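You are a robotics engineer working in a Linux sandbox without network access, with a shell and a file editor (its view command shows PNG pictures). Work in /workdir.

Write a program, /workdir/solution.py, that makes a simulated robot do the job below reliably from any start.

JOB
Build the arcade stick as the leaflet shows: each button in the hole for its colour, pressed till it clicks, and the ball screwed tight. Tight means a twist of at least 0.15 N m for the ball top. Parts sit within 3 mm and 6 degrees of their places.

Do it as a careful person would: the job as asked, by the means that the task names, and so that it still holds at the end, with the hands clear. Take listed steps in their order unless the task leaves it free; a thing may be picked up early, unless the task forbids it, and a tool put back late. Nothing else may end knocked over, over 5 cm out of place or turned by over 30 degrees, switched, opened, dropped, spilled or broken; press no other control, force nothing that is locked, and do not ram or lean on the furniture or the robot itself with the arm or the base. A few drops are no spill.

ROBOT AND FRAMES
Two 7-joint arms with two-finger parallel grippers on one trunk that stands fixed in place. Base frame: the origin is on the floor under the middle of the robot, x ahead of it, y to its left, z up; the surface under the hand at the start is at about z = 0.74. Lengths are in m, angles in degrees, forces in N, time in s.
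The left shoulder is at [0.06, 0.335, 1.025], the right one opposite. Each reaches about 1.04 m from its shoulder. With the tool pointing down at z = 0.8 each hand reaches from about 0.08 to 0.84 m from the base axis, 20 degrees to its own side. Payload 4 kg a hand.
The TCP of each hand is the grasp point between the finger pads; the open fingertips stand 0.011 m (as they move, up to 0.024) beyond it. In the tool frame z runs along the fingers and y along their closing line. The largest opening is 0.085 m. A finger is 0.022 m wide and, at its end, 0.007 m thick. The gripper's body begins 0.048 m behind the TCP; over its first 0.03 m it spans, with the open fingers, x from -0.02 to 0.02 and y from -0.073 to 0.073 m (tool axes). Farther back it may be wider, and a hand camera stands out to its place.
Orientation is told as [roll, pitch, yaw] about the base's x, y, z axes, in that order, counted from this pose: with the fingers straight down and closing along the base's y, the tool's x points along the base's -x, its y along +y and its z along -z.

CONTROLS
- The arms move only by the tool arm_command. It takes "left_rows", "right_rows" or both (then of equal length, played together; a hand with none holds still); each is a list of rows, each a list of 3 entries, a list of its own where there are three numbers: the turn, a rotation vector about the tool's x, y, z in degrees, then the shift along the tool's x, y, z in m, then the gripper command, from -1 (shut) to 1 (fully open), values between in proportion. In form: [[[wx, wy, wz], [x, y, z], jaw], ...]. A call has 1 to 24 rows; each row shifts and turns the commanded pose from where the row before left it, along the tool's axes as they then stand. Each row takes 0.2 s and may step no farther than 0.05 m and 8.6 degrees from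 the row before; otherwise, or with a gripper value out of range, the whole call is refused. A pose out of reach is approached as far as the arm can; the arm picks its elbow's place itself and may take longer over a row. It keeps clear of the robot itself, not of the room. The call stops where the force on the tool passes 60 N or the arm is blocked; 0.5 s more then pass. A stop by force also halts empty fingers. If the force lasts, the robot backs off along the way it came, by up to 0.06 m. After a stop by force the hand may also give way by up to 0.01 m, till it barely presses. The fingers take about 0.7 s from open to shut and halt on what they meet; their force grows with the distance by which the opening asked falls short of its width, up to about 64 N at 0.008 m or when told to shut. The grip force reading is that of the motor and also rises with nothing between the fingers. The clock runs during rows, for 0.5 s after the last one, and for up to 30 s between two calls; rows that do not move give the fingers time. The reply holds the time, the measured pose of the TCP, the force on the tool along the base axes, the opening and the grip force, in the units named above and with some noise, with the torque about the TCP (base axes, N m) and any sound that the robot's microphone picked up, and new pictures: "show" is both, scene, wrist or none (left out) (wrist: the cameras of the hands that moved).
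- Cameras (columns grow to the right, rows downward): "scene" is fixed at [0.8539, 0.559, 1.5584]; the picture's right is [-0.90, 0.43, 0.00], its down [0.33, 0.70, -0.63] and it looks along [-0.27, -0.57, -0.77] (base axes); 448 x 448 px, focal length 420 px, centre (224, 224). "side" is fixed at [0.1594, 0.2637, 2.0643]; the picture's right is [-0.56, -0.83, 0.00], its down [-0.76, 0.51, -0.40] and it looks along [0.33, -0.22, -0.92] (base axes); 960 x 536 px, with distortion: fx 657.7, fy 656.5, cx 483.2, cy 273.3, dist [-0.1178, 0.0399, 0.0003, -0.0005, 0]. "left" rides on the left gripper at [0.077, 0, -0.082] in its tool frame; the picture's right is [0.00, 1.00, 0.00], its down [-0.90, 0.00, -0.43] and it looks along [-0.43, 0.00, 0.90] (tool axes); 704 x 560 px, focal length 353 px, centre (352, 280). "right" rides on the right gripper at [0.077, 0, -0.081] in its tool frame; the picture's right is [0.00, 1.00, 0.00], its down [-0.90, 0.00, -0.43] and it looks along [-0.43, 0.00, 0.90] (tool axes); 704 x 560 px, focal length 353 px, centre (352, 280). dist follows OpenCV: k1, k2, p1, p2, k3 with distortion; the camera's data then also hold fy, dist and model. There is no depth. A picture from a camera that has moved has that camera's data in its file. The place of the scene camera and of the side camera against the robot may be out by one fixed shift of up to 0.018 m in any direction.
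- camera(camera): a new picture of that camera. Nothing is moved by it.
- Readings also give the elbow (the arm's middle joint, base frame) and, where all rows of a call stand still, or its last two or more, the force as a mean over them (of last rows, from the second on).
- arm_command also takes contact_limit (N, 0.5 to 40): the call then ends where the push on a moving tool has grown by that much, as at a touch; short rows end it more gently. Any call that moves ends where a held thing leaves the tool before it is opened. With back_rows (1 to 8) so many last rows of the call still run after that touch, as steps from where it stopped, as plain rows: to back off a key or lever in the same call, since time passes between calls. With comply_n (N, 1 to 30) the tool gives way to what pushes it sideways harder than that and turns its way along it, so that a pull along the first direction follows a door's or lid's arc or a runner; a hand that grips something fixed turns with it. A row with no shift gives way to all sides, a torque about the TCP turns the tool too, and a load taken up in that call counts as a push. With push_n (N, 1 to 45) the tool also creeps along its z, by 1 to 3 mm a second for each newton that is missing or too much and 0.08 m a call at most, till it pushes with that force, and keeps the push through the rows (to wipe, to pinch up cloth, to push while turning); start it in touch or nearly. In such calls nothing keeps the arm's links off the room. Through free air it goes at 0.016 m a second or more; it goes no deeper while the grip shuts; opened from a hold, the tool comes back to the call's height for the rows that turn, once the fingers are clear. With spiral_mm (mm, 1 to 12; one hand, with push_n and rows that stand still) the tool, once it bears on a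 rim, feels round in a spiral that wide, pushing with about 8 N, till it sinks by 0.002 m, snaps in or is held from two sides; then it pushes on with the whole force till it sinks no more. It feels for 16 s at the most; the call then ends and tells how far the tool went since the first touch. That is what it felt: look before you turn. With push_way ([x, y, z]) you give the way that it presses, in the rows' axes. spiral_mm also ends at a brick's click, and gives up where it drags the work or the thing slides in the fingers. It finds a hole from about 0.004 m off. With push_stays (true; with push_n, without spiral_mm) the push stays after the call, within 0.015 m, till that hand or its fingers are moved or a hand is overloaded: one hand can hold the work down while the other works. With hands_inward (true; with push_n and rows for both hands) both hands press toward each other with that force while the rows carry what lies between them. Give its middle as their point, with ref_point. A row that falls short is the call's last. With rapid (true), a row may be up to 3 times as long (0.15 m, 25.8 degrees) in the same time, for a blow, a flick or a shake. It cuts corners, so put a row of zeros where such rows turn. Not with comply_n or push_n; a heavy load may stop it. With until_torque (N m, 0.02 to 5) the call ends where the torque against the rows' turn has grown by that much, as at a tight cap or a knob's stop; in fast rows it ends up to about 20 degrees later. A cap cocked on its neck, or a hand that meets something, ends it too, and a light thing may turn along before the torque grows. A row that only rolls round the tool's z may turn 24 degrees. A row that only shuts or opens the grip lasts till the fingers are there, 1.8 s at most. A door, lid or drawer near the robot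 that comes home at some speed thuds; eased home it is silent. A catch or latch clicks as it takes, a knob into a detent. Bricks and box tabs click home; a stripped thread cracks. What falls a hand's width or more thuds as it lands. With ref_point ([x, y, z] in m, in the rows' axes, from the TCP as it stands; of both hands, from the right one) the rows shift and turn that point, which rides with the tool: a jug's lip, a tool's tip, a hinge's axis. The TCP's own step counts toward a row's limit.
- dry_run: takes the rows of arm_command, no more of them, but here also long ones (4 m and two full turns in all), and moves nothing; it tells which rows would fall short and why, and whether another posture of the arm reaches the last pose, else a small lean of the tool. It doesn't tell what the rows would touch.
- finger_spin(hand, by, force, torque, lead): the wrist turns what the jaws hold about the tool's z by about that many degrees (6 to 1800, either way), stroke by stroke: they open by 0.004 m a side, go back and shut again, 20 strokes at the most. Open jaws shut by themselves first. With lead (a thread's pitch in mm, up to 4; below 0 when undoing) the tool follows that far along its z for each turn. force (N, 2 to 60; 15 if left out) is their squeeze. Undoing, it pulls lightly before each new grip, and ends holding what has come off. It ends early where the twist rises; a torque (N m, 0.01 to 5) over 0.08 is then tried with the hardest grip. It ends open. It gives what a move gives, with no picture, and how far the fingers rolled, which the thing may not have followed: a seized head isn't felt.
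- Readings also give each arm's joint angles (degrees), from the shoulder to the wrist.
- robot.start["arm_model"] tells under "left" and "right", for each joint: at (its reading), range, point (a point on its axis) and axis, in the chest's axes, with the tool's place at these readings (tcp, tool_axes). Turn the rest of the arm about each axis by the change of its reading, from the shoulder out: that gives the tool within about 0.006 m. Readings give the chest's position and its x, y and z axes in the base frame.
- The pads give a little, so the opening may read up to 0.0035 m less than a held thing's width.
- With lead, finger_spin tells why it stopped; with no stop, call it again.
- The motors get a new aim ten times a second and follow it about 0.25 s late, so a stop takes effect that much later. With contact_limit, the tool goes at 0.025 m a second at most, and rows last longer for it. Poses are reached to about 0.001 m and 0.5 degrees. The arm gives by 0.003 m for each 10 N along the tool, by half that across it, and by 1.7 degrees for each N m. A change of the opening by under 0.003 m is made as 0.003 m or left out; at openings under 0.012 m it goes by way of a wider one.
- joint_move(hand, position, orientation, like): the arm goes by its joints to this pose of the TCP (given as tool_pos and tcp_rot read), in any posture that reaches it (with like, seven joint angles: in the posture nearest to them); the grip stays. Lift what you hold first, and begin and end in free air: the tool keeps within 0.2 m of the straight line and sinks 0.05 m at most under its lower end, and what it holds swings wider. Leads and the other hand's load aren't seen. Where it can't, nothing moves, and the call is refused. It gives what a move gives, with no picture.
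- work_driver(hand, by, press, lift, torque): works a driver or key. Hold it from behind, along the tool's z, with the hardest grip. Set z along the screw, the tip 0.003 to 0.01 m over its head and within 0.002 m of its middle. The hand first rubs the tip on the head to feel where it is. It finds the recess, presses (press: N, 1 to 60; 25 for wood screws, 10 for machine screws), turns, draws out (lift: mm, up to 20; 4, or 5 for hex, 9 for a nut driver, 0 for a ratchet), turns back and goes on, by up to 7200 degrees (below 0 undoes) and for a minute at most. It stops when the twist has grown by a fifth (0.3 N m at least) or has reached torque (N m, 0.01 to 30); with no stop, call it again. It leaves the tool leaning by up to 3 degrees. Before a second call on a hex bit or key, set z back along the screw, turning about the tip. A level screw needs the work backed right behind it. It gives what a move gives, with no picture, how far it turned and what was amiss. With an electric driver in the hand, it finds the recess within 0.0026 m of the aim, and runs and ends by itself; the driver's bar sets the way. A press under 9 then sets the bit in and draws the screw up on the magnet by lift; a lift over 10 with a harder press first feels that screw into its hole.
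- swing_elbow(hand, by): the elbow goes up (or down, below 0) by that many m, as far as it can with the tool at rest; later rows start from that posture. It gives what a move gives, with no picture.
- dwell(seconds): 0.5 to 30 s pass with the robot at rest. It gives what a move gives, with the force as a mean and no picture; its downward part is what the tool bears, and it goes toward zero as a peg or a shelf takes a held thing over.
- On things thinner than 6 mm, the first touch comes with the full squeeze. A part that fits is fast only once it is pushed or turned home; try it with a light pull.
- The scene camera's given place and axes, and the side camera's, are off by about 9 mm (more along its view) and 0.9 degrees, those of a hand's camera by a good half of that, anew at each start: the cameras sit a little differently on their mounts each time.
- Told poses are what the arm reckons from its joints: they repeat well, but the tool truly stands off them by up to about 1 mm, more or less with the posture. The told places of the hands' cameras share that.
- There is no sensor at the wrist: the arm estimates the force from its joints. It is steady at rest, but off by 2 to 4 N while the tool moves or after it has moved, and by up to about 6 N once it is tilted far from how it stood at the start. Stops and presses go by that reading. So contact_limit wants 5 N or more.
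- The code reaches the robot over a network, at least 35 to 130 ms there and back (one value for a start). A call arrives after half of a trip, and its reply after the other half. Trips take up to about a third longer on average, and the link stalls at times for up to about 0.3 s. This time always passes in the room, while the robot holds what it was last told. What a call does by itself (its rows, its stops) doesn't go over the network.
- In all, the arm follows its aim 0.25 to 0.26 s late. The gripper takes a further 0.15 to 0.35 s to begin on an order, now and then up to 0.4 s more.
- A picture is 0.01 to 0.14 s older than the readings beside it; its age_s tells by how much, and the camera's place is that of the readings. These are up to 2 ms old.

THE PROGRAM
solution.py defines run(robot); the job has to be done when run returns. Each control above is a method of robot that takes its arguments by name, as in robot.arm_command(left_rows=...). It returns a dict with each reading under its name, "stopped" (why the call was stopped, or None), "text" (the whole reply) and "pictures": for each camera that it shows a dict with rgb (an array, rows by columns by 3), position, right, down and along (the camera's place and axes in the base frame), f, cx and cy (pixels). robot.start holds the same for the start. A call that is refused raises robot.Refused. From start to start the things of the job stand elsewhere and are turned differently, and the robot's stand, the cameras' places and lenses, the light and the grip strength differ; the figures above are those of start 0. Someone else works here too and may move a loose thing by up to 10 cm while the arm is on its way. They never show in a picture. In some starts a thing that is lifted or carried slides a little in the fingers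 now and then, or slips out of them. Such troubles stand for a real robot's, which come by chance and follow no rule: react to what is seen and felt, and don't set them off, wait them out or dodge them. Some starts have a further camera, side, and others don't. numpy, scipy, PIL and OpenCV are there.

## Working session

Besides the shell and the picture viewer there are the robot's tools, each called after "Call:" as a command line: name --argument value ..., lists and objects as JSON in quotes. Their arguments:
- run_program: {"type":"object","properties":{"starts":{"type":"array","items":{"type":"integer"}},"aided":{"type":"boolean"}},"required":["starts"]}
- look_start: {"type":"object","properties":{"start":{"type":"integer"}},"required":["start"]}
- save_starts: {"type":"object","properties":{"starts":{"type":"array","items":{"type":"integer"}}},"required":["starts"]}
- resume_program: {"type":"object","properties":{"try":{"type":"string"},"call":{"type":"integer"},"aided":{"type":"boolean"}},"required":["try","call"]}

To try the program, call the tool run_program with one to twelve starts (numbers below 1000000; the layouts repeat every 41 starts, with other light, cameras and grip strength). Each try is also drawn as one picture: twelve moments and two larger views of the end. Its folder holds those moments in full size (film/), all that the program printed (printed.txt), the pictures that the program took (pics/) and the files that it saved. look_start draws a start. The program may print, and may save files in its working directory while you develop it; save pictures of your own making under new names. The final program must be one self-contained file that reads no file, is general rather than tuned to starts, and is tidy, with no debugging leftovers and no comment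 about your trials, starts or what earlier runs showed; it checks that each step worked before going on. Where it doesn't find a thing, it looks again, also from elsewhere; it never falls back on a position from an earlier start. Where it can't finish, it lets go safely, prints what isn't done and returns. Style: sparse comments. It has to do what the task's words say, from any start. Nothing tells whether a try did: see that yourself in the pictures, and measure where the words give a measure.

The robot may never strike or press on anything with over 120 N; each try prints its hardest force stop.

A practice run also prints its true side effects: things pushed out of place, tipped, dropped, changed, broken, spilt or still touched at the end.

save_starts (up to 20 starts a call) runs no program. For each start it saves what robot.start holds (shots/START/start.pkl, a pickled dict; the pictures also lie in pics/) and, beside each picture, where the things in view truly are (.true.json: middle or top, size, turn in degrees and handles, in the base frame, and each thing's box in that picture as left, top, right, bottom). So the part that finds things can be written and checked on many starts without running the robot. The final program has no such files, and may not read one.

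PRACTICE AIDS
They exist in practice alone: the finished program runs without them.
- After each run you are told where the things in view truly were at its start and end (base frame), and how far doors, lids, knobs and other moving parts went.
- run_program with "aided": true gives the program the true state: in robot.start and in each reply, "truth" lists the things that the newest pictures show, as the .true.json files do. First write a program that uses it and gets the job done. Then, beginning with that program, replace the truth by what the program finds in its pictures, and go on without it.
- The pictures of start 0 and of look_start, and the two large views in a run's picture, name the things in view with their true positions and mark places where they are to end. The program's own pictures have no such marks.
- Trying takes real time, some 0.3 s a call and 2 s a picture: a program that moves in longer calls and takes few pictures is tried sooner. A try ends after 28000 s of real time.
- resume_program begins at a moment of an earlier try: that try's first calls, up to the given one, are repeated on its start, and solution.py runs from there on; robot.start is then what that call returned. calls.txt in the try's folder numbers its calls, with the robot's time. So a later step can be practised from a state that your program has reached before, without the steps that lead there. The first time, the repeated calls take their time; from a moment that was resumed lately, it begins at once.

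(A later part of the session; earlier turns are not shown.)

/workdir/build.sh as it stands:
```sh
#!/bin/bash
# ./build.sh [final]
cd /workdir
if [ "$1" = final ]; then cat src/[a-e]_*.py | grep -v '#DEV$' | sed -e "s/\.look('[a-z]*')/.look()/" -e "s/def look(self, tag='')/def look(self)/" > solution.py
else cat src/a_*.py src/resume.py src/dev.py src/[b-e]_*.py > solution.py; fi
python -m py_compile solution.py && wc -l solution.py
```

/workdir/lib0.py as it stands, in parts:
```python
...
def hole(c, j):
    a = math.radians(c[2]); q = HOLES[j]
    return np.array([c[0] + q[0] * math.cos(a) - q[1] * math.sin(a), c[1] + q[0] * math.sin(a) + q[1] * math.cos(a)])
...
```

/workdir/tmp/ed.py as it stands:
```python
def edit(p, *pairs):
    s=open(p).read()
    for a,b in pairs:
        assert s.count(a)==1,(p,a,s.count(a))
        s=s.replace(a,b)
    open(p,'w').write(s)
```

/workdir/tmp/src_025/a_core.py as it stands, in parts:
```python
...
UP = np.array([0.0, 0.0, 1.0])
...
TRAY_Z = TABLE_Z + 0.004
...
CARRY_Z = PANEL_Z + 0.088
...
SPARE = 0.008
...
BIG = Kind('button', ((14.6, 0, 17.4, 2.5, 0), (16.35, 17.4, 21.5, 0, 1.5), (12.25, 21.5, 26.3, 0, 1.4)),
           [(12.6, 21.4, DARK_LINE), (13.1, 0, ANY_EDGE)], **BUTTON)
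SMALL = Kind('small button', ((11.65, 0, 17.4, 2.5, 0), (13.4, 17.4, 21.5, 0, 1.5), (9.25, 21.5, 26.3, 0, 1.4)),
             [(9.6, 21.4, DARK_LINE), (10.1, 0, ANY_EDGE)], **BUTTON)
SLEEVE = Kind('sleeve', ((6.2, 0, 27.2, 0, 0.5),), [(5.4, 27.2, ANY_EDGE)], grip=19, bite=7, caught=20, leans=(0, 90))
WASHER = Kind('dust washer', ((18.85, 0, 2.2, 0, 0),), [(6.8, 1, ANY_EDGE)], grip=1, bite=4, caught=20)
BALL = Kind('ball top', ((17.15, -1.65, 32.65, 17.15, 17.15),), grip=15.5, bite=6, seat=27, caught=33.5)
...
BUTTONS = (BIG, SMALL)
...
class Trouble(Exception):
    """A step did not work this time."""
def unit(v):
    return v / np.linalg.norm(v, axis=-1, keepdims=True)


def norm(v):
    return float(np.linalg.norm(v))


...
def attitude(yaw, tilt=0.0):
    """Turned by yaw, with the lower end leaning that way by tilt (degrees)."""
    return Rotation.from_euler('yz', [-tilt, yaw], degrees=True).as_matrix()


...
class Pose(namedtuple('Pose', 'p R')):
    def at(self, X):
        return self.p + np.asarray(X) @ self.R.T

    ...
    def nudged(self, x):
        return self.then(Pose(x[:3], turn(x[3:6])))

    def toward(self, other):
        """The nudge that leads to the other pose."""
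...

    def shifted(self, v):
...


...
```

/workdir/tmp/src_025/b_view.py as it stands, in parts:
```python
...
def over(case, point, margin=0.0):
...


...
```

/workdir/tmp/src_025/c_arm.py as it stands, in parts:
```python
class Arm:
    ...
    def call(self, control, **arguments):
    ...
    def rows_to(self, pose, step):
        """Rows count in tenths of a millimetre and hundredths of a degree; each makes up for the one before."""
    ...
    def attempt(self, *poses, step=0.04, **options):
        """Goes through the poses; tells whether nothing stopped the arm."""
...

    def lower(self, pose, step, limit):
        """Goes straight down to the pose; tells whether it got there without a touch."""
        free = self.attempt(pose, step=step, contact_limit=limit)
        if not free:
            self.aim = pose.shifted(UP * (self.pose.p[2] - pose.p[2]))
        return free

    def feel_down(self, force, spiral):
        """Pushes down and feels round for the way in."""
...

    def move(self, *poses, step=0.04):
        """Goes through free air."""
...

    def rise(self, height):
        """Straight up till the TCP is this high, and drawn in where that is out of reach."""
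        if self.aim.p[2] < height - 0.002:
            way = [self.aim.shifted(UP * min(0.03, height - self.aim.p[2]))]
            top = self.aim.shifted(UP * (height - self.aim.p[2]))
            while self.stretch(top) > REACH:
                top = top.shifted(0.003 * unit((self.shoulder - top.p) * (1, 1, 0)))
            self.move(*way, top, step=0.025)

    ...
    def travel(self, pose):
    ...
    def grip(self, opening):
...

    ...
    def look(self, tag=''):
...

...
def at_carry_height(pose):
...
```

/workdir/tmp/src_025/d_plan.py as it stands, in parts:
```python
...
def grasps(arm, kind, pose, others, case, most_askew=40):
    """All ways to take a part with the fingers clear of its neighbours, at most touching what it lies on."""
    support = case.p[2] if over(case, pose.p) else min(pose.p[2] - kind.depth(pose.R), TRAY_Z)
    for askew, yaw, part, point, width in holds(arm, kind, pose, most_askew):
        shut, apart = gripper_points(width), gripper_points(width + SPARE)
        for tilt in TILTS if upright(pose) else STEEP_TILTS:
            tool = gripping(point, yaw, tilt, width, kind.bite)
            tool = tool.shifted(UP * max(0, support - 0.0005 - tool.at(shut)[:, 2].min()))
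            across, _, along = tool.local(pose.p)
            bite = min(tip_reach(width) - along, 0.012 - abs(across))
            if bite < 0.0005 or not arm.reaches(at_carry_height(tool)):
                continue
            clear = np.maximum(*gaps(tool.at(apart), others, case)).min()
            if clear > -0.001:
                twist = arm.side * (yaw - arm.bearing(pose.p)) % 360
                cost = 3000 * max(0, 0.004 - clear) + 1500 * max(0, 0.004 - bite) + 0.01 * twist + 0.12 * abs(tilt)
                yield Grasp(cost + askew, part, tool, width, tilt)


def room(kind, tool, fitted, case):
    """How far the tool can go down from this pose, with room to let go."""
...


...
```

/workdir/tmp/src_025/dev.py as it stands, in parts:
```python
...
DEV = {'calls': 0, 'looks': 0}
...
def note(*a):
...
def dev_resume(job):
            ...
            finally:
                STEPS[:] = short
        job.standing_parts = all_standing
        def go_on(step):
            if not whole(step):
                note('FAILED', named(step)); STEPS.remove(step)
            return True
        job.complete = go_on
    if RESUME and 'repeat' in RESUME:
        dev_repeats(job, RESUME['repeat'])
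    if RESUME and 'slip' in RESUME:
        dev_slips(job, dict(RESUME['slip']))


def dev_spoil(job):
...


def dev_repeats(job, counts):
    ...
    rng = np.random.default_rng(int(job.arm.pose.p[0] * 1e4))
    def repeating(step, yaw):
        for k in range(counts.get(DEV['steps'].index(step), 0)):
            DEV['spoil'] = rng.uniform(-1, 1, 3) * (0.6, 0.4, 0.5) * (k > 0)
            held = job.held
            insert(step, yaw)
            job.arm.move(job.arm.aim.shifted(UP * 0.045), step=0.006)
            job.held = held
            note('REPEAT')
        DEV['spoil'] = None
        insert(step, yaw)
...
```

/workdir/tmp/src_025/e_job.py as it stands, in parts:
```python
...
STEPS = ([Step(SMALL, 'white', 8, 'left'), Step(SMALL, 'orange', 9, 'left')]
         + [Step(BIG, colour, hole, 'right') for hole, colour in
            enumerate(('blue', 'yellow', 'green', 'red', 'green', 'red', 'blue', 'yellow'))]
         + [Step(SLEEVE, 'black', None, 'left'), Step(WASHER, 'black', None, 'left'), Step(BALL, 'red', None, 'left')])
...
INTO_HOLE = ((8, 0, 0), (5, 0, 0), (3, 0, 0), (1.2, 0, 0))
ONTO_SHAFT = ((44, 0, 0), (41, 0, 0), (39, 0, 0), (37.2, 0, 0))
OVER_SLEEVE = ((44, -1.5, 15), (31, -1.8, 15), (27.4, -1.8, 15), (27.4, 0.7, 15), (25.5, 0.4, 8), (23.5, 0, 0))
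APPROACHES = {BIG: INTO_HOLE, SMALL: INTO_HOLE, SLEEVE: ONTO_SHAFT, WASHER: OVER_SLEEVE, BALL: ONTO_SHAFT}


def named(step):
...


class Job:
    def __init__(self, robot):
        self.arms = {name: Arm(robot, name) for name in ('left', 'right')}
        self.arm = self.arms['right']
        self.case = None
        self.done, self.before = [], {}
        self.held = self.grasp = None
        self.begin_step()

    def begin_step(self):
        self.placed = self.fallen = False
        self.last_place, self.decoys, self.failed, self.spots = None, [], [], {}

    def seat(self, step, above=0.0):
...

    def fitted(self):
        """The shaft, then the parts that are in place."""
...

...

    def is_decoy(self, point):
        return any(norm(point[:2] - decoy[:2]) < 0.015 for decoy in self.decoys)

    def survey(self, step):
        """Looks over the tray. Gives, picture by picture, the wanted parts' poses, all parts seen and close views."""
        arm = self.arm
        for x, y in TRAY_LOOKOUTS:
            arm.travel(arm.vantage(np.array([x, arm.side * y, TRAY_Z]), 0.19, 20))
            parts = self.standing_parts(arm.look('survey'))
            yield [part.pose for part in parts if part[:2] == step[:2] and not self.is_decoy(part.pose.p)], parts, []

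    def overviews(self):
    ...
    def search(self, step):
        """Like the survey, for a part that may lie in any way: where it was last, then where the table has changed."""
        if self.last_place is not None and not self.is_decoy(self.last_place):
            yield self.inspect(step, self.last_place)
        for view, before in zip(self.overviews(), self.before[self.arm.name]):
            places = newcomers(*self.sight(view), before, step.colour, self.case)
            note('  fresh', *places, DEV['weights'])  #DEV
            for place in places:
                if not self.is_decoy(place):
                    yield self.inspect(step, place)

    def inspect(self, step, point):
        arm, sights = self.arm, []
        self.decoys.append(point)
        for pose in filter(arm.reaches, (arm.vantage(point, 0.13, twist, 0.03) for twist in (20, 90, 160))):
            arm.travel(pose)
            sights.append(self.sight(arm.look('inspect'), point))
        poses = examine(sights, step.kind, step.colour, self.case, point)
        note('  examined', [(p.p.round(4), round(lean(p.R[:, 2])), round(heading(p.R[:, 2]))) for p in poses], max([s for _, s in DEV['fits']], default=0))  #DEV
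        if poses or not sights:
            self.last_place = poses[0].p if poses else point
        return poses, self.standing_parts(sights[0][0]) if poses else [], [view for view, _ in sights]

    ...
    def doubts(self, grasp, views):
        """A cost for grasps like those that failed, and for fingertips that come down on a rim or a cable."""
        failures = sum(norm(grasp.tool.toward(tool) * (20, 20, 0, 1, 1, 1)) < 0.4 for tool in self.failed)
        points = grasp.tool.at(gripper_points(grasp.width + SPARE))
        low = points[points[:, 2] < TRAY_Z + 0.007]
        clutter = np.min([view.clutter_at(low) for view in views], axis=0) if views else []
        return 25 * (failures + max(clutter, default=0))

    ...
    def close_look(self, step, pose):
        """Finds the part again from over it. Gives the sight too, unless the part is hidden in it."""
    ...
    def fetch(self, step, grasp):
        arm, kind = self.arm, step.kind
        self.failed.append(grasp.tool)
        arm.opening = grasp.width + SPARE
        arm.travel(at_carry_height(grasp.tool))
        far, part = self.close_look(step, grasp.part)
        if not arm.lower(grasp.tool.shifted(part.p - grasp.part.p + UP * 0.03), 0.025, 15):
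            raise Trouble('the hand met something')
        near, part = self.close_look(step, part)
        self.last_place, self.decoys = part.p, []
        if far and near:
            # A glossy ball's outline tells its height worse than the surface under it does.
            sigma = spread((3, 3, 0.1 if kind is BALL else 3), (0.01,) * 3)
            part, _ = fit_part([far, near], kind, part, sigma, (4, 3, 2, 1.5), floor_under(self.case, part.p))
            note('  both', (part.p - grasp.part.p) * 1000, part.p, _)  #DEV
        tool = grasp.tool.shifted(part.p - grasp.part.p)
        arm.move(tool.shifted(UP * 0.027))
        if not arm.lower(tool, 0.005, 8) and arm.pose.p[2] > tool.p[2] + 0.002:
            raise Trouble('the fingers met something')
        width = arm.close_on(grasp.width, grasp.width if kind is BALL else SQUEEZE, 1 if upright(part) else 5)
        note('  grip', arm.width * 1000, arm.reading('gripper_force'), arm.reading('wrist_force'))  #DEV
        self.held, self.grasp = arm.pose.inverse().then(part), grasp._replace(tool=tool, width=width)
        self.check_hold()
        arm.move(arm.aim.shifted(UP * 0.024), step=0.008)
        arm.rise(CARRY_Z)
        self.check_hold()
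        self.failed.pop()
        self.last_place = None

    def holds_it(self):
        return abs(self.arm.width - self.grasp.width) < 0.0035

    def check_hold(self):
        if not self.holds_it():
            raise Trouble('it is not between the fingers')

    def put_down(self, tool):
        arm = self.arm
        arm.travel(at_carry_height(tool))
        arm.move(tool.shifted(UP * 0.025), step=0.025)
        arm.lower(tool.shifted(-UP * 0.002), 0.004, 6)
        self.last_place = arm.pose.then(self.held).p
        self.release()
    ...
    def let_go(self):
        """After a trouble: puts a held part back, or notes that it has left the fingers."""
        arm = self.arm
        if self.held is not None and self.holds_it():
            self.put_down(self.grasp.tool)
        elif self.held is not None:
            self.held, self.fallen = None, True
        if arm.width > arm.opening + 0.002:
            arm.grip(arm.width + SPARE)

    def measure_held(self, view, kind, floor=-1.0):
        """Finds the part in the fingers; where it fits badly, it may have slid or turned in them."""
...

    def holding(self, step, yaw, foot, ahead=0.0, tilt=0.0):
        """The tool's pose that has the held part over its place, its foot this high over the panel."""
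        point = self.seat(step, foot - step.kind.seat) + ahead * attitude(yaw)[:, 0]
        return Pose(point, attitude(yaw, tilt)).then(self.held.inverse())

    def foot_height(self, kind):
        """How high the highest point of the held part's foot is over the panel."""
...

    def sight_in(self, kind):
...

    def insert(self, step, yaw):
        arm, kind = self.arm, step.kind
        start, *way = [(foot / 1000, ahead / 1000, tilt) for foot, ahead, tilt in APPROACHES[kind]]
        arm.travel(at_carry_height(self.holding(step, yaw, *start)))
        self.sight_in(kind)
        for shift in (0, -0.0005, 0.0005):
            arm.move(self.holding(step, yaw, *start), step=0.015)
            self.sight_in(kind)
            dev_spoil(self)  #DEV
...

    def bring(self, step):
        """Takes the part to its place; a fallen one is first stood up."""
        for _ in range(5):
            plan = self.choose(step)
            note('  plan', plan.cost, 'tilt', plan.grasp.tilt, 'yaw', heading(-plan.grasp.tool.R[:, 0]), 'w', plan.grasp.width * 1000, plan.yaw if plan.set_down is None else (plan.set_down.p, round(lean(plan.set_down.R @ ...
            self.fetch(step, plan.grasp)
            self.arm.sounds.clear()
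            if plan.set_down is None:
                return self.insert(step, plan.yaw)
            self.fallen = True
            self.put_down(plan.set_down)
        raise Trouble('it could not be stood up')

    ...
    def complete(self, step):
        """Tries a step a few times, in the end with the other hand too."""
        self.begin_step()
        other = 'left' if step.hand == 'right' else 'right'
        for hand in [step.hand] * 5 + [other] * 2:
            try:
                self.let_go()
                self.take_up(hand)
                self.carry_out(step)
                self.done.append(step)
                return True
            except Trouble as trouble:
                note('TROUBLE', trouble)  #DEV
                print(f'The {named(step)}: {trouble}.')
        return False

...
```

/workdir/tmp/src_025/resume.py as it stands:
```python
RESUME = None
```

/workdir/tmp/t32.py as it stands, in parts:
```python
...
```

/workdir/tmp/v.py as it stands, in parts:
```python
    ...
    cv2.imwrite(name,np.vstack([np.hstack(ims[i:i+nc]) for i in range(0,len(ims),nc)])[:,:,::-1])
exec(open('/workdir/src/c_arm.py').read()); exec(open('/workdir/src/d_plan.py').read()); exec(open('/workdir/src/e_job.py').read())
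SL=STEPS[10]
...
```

```bash
cd /workdir; cat > tmp/e1.py <<'E'
exec(open('tmp/ed.py').read())
edit('src/e_job.py',
("""OVER_SLEEVE = ((44, -1.5, 15), (31, -1.8, 15), (27.4, -1.8, 15), (27.4, 0.7, 15), (25.5, 0.4, 8), (23.5, 0, 0))
APPROACHES = {BIG: INTO_HOLE, SMALL: INTO_HOLE, SLEEVE: ONTO_SHAFT, WASHER: OVER_SLEEVE, BALL: ONTO_SHAFT}
""","""OVER_SLEEVE = ((44, -1, 15), (33, -1, 15), (30, -2.4, 15), (27.4, -2.4, 15), (27.4, 0.6, 15), (26, 0.5, 9),
               (25, 0.3, 4), (23.5, 0, 0))
APPROACHES = {BIG: INTO_HOLE, SMALL: INTO_HOLE, SLEEVE: ONTO_SHAFT, WASHER: OVER_SLEEVE, BALL: ONTO_SHAFT}
RETRY_SHIFTS = np.array([(0, 0, 0), (-0.7, 0, 0), (0.7, 0, 0), (-0.2, 0.8, 0), (-0.2, -0.8, 0), (-1.3, 0, 0)]) / 1000
"""),
("""        self.placed = self.fallen = False
""","""        self.placed = self.fallen = self.overhung = False
"""),
("""    def is_decoy(self, point):
        return any(norm(point[:2] - decoy[:2]) < 0.015 for decoy in self.decoys)

""",""),
("""            yield [part.pose for part in parts if part[:2] == step[:2] and not self.is_decoy(part.pose.p)], parts, []
""","""            wanted = [part.pose for part in parts if part[:2] == step[:2] and not among(part.pose.p, self.decoys)]
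            yield wanted, parts, []
"""),
("""        if self.last_place is not None and not self.is_decoy(self.last_place):
            yield self.inspect(step, self.last_place)
""","""        tried = list(self.decoys)
        if self.last_place is not None and not among(self.last_place, tried):
            yield self.inspect(step, self.last_place)
"""),
("""                if not self.is_decoy(place):
                    yield""","""                if not among(place, tried):
                    tried.append(place)
                    yield"""),
("""        self.decoys.append(point)
        for pose in filter""","""        for pose in filter"""),
("""class Job:
""","""def among(point, places):
    return any(norm(point[:2] - place[:2]) < 0.015 for place in places)


class Job:
"""),
("""        \"\"\"A cost for grasps like those that failed, and for fingertips that come down on a rim or a cable.\"\"\"
        failures = sum(norm(grasp.tool.toward(tool) * (20, 20, 0, 1, 1, 1)) < 0.4 for tool in self.failed)
""","""        \"\"\"A cost for grasps like those that failed, for fingertips that come down on a rim or a cable,
        and for a hand that does not slant in from the case's side where something is in the way overhead.\"\"\"
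        failures = sum(norm(grasp.tool.toward(tool) * (20, 20, 0, 1, 1, 1)) < 0.4 for tool in self.failed)
        if self.overhung:
            failures += 20 * max(0, 0.45 - grasp.tool.R[:2, 2] @ unit((grasp.part.p - self.case.p)[:2]))
"""),
("""        arm.travel(at_carry_height(grasp.tool))
        far, part = self.close_look(step, grasp.part)
        if not arm.lower(grasp.tool.shifted(part.p - grasp.part.p + UP * 0.03), 0.025, 15):
            raise Trouble('the hand met something')
""","""        back = grasp.tool.R[:, 2] / grasp.tool.R[2, 2] if self.overhung else UP
        arm.travel(grasp.tool.shifted(back * (CARRY_Z - grasp.tool.p[2])))
        far, part = self.close_look(step, grasp.part)
        if not arm.lower(grasp.tool.shifted(part.p - grasp.part.p + back * 0.03), 0.025, 12, back):
            self.overhung = not self.overhung
            arm.rise(CARRY_Z, back)
            raise Trouble('the hand met something')
"""),
("""        arm.move(tool.shifted(UP * 0.027))
        if not arm.lower(tool, 0.005, 8) and arm.pose.p[2] > tool.p[2] + 0.002:
            raise Trouble('the fingers met something')
""","""        arm.move(tool.shifted(back * 0.027))
        if not arm.lower(tool, 0.005, 8, back) and arm.pose.p[2] > tool.p[2] + 0.0025:
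            arm.rise(CARRY_Z, back)
            raise Trouble('the fingers met something')
"""),
("""        self.check_hold()
        arm.move(arm.aim.shifted(UP * 0.024), step=0.008)
        arm.rise(CARRY_Z)
        self.check_hold()
        self.failed.pop()
        self.last_place = None
""","""        if not self.holds_it():
            arm.grip(grasp.width + SPARE)
            self.held = None
        arm.move(arm.aim.shifted(back * 0.024), step=0.008)
        arm.rise(CARRY_Z, back)
        self.check_hold()
        self.failed.pop()
        self.last_place, self.overhung = None, False
"""),
("""        return abs(self.arm.width - self.grasp.width) < 0.0035
""","""        return self.held is not None and abs(self.arm.width - self.grasp.width) < 0.0035
"""),
("""        if self.held is not None and self.holds_it():
            self.put_down""","""        if self.holds_it():
            self.put_down"""),
("""    def holding(self, step, yaw, foot, ahead=0.0, tilt=0.0):
        \"\"\"The tool's pose that has the held part over its place, its foot this high over the panel.\"\"\"
        point = self.seat(step, foot - step.kind.seat) + ahead * attitude(yaw)[:, 0]
""","""    def holding(self, step, yaw, foot, ahead=0.0, tilt=0.0):
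        \"\"\"The tool's pose that has the held part over its place, its foot this high over the panel.\"\"\"
        point = self.seat(step, foot - step.kind.seat) + ahead * attitude(yaw)[:, 0]
"""),
)
s=open('src/e_job.py').read()
a=s.index('    def insert(self, step, yaw):'); b=s.index('    def bring(self, step):')
s=s[:a]+'''    def feed(self, step, yaw, way, shift):
        """Leads the part in and lowers it as far as the fingers have room. The washer is given no push."""
        arm, kind = self.arm, step.kind
        for point in way:
            arm.move(self.holding(step, yaw, *point).shifted(shift), step=0.004)
            if kind is WASHER and arm.pose.p[2] > arm.aim.p[2] + 0.0011:
                note('  rests at', way.index(point), (arm.pose.p - arm.aim.p) * 1000)  #DEV
                return False
        depth = room(kind, self.holding(step, yaw, way[0][0]), self.fitted(), self.case)
        goal = self.holding(step, yaw, max(way[0][0] - depth, kind.seat + 0.002)).shifted(shift)
        for _ in range(2 if kind in BUTTONS else 1):
            free = arm.lower(goal, 0.003, 7)
            self.check_hold()
            note('  lowered', free, self.foot_height(kind) * 1000, arm.force)  #DEV
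            if free or self.foot_height(kind) < kind.caught:
                break
        else:
            if kind is WASHER:
                return False
            arm.feel_down(8, 5 if kind is BALL else 3)
        view = arm.look('in')
        self.check_hold()
        part = self.measure_held(view, kind, self.case.p[2] if kind in BUTTONS else -1.0)
        note('  in', 'lowest', max(way[0][0] - depth, kind.seat + 0.002) * 1000, 'foot', self.foot_height(kind) * 1000, arm.force, (part.p - self.seat(step))[:2] * 1000)  #DEV
        return self.foot_height(kind) < kind.caught and norm((part.p - self.seat(step))[:2]) < 0.003

    def insert(self, step, yaw):
        arm, kind = self.arm, step.kind
        start, *way = [(foot / 1000, ahead / 1000, tilt) for foot, ahead, tilt in APPROACHES[kind]]
        arm.travel(at_carry_height(self.holding(step, yaw, *start)))
        self.sight_in(kind)
        for shift in RETRY_SHIFTS[:6 if kind is WASHER else 3]:
            arm.move(self.holding(step, yaw, *start), step=0.015)
            self.sight_in(kind)
            dev_spoil(self)  #DEV
            if self.feed(step, yaw, way, attitude(yaw) @ shift):
                return
            arm.move(arm.aim.shifted(UP * (start[0] - self.foot_height(kind))), step=0.005)
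        raise Trouble('it did not go in')

'''+s[b:]
s=s.replace("[step.hand] * 5 + [other] * 2","[step.hand] * 7 + [other] * 2")
open('src/e_job.py','w').write(s)
edit('src/c_arm.py',
("""    def lower(self, pose, step, limit):
        \"\"\"Goes straight down to the pose; tells whether it got there without a touch.\"\"\"
        free = self.attempt(pose, step=step, contact_limit=limit)
        if not free:
            self.aim = pose.shifted(UP * (self.pose.p[2] - pose.p[2]))
""","""    def lower(self, pose, step, limit, back=UP):
        \"\"\"Goes straight down to the pose; tells whether it got there without a touch.\"\"\"
        free = self.attempt(pose, step=step, contact_limit=limit)
        if not free:
            self.aim = pose.shifted(back * (self.pose.p[2] - pose.p[2]))
"""),
("""    def rise(self, height):
        \"\"\"Straight up till the TCP is this high, and drawn in where that is out of reach.\"\"\"
        if self.aim.p[2] < height - 0.002:
            way = [self.aim.shifted(UP * min(0.03, height - self.aim.p[2]))]
            top = self.aim.shifted(UP * (height - self.aim.p[2]))
""","""    def rise(self, height, back=UP):
        \"\"\"Straight up till the TCP is this high, and drawn in where that is out of reach.\"\"\"
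        if self.aim.p[2] < height - 0.002:
            way = [self.aim.shifted(back * min(0.03, height - self.aim.p[2]))]
            top = self.aim.shifted(back * (height - self.aim.p[2]))
"""))
edit('src/d_plan.py',
("""    support = case.p[2] if over(case, pose.p) else min(pose.p[2] - kind.depth(pose.R), TRAY_Z)
""","""    support = case.p[2] if over(case, pose.p) else min(pose.p[2] - kind.depth(pose.R), TRAY_Z)
    lowest = support - (0.002 if kind is WASHER else 0.0005)
"""),
("support - 0.0005 - tool.at(shut)","lowest - tool.at(shut)"),
("""            if clear > -0.001:""","""            if clear > min(-0.001, lowest - support - 0.0005):"""))
s=open('src/dev.py').read()
s=s.replace("""    if RESUME and 'repeat' in RESUME:""","""    if RESUME and 'redrop' in RESUME:
        dev_redrops(job, RESUME['redrop'])
    if RESUME and 'repeat' in RESUME:""")
s=s.replace("rng.uniform(-1, 1, 3) * (0.6, 0.4, 0.5) * (k > 0)","rng.uniform(-1, 1, 3) * (1.0, 0.7, 0.6) * (k > 0)")
s+='''

class Dropped(Exception):
    pass


def dev_redrops(job, n):
    """The white button falls n times on the way from its first place to its hole."""
    STEPS[:] = [DEV['steps'][k] for k in RESUME['only']]
    rng = np.random.default_rng(int(job.arms['left'].pose.p[0] * 1e4) + RESUME['seed'])
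    insert, whole, standing, state = job.insert, job.complete, job.standing_parts, {'left': n}
    def all_standing(view):
        short = list(STEPS)
        STEPS[:] = job.done + [s for s in DEV['steps'] if s not in job.done]
        try:
            return standing(view)
        finally:
            STEPS[:] = short
    def slipping(step, yaw):
        if step.colour != 'white' or not state['left']:
            return insert(step, yaw)
        state['left'] -= 1
        arm = job.arm
        first = state.setdefault('first', arm.aim)
        if arm.name == 'left':
            arm.travel(first)
        share = max(0.0, rng.uniform(-0.4, 1.0))
        goal = at_carry_height(job.holding(step, yaw, 0))
        rows = arm.rows_to(arm.aim.nudged(arm.aim.toward(goal) * share).shifted(rng.uniform(-0.003, 0.003, 3)), 0.04)
        rows += arm.rows_to(arm.aim, 0.04) * (share < 0.3)
        opening = arm.opening
        for row in rows[-3:]:
            row[2] = 1.0
        arm.call(arm.robot.arm_command, **{arm.name + '_rows': rows})
        arm.grip(opening)
        note('DROP', share, arm.pose.p, arm.sounds)
        raise Dropped
    def go_on(step):
        while True:
            try:
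                if not whole(step):
                    note('FAILED', named(step)); STEPS.remove(step)
                return True
            except Dropped:
                pass
    job.insert, job.complete, job.standing_parts = slipping, go_on, all_standing
'''
open('src/dev.py','w').write(s)
E
python tmp/e1.py; grep -n 'is_decoy' src/*.py; echo "RESUME = {'seed': 2, 'redrop': 3, 'only': [0, 10, 11], 'repeat': {11: 4}}" > src/resume.py; ./build.sh; sed -n '/def fetch/,/def let_go/p' src/e_job.py | grep -v DEV | sed -n 22,38p
```

```text
1551 solution.py
            raise Trouble('the fingers met something')
        width = arm.close_on(grasp.width, grasp.width if kind is BALL else SQUEEZE, 1 if upright(part) else 5)
        self.held, self.grasp = arm.pose.inverse().then(part), grasp._replace(tool=tool, width=width)
        if not self.holds_it():
            arm.grip(grasp.width + SPARE)
            self.held = None
        arm.move(arm.aim.shifted(back * 0.024), step=0.008)
        arm.rise(CARRY_Z, back)
        self.check_hold()
        self.failed.pop()
        self.last_place, self.overhung = None, False

    def holds_it(self):
        return self.held is not None and abs(self.arm.width - self.grasp.width) < 0.0035

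    def check_hold(self):
        if not self.holds_it():
```

```bash
cd /workdir; cat > tmp/e1.py <<'E'
exec(open('tmp/ed.py').read())
edit('src/d_plan.py',("clear > min(-0.001, lowest - support - 0.0005)","clear > lowest - support - 0.0005"))
edit('src/e_job.py',("            dev_spoil(self)  #DEV\n",""))
edit('src/dev.py',("""    def repeating(step, yaw):
""","""    feed = job.feed
    def spoilt(step, yaw, way, shift):
        spoil = np.zeros(3) if DEV.get('spoil') is None else DEV['spoil']
        note('  spoil', spoil, 'shift', shift @ attitude(yaw) * 1000)
        return feed(step, yaw, way, shift + attitude(yaw) @ spoil / 1000)
    job.feed = spoilt
    def repeating(step, yaw):
"""))
E
python tmp/e1.py; ./build.sh
```

```text
1556 solution.py
```

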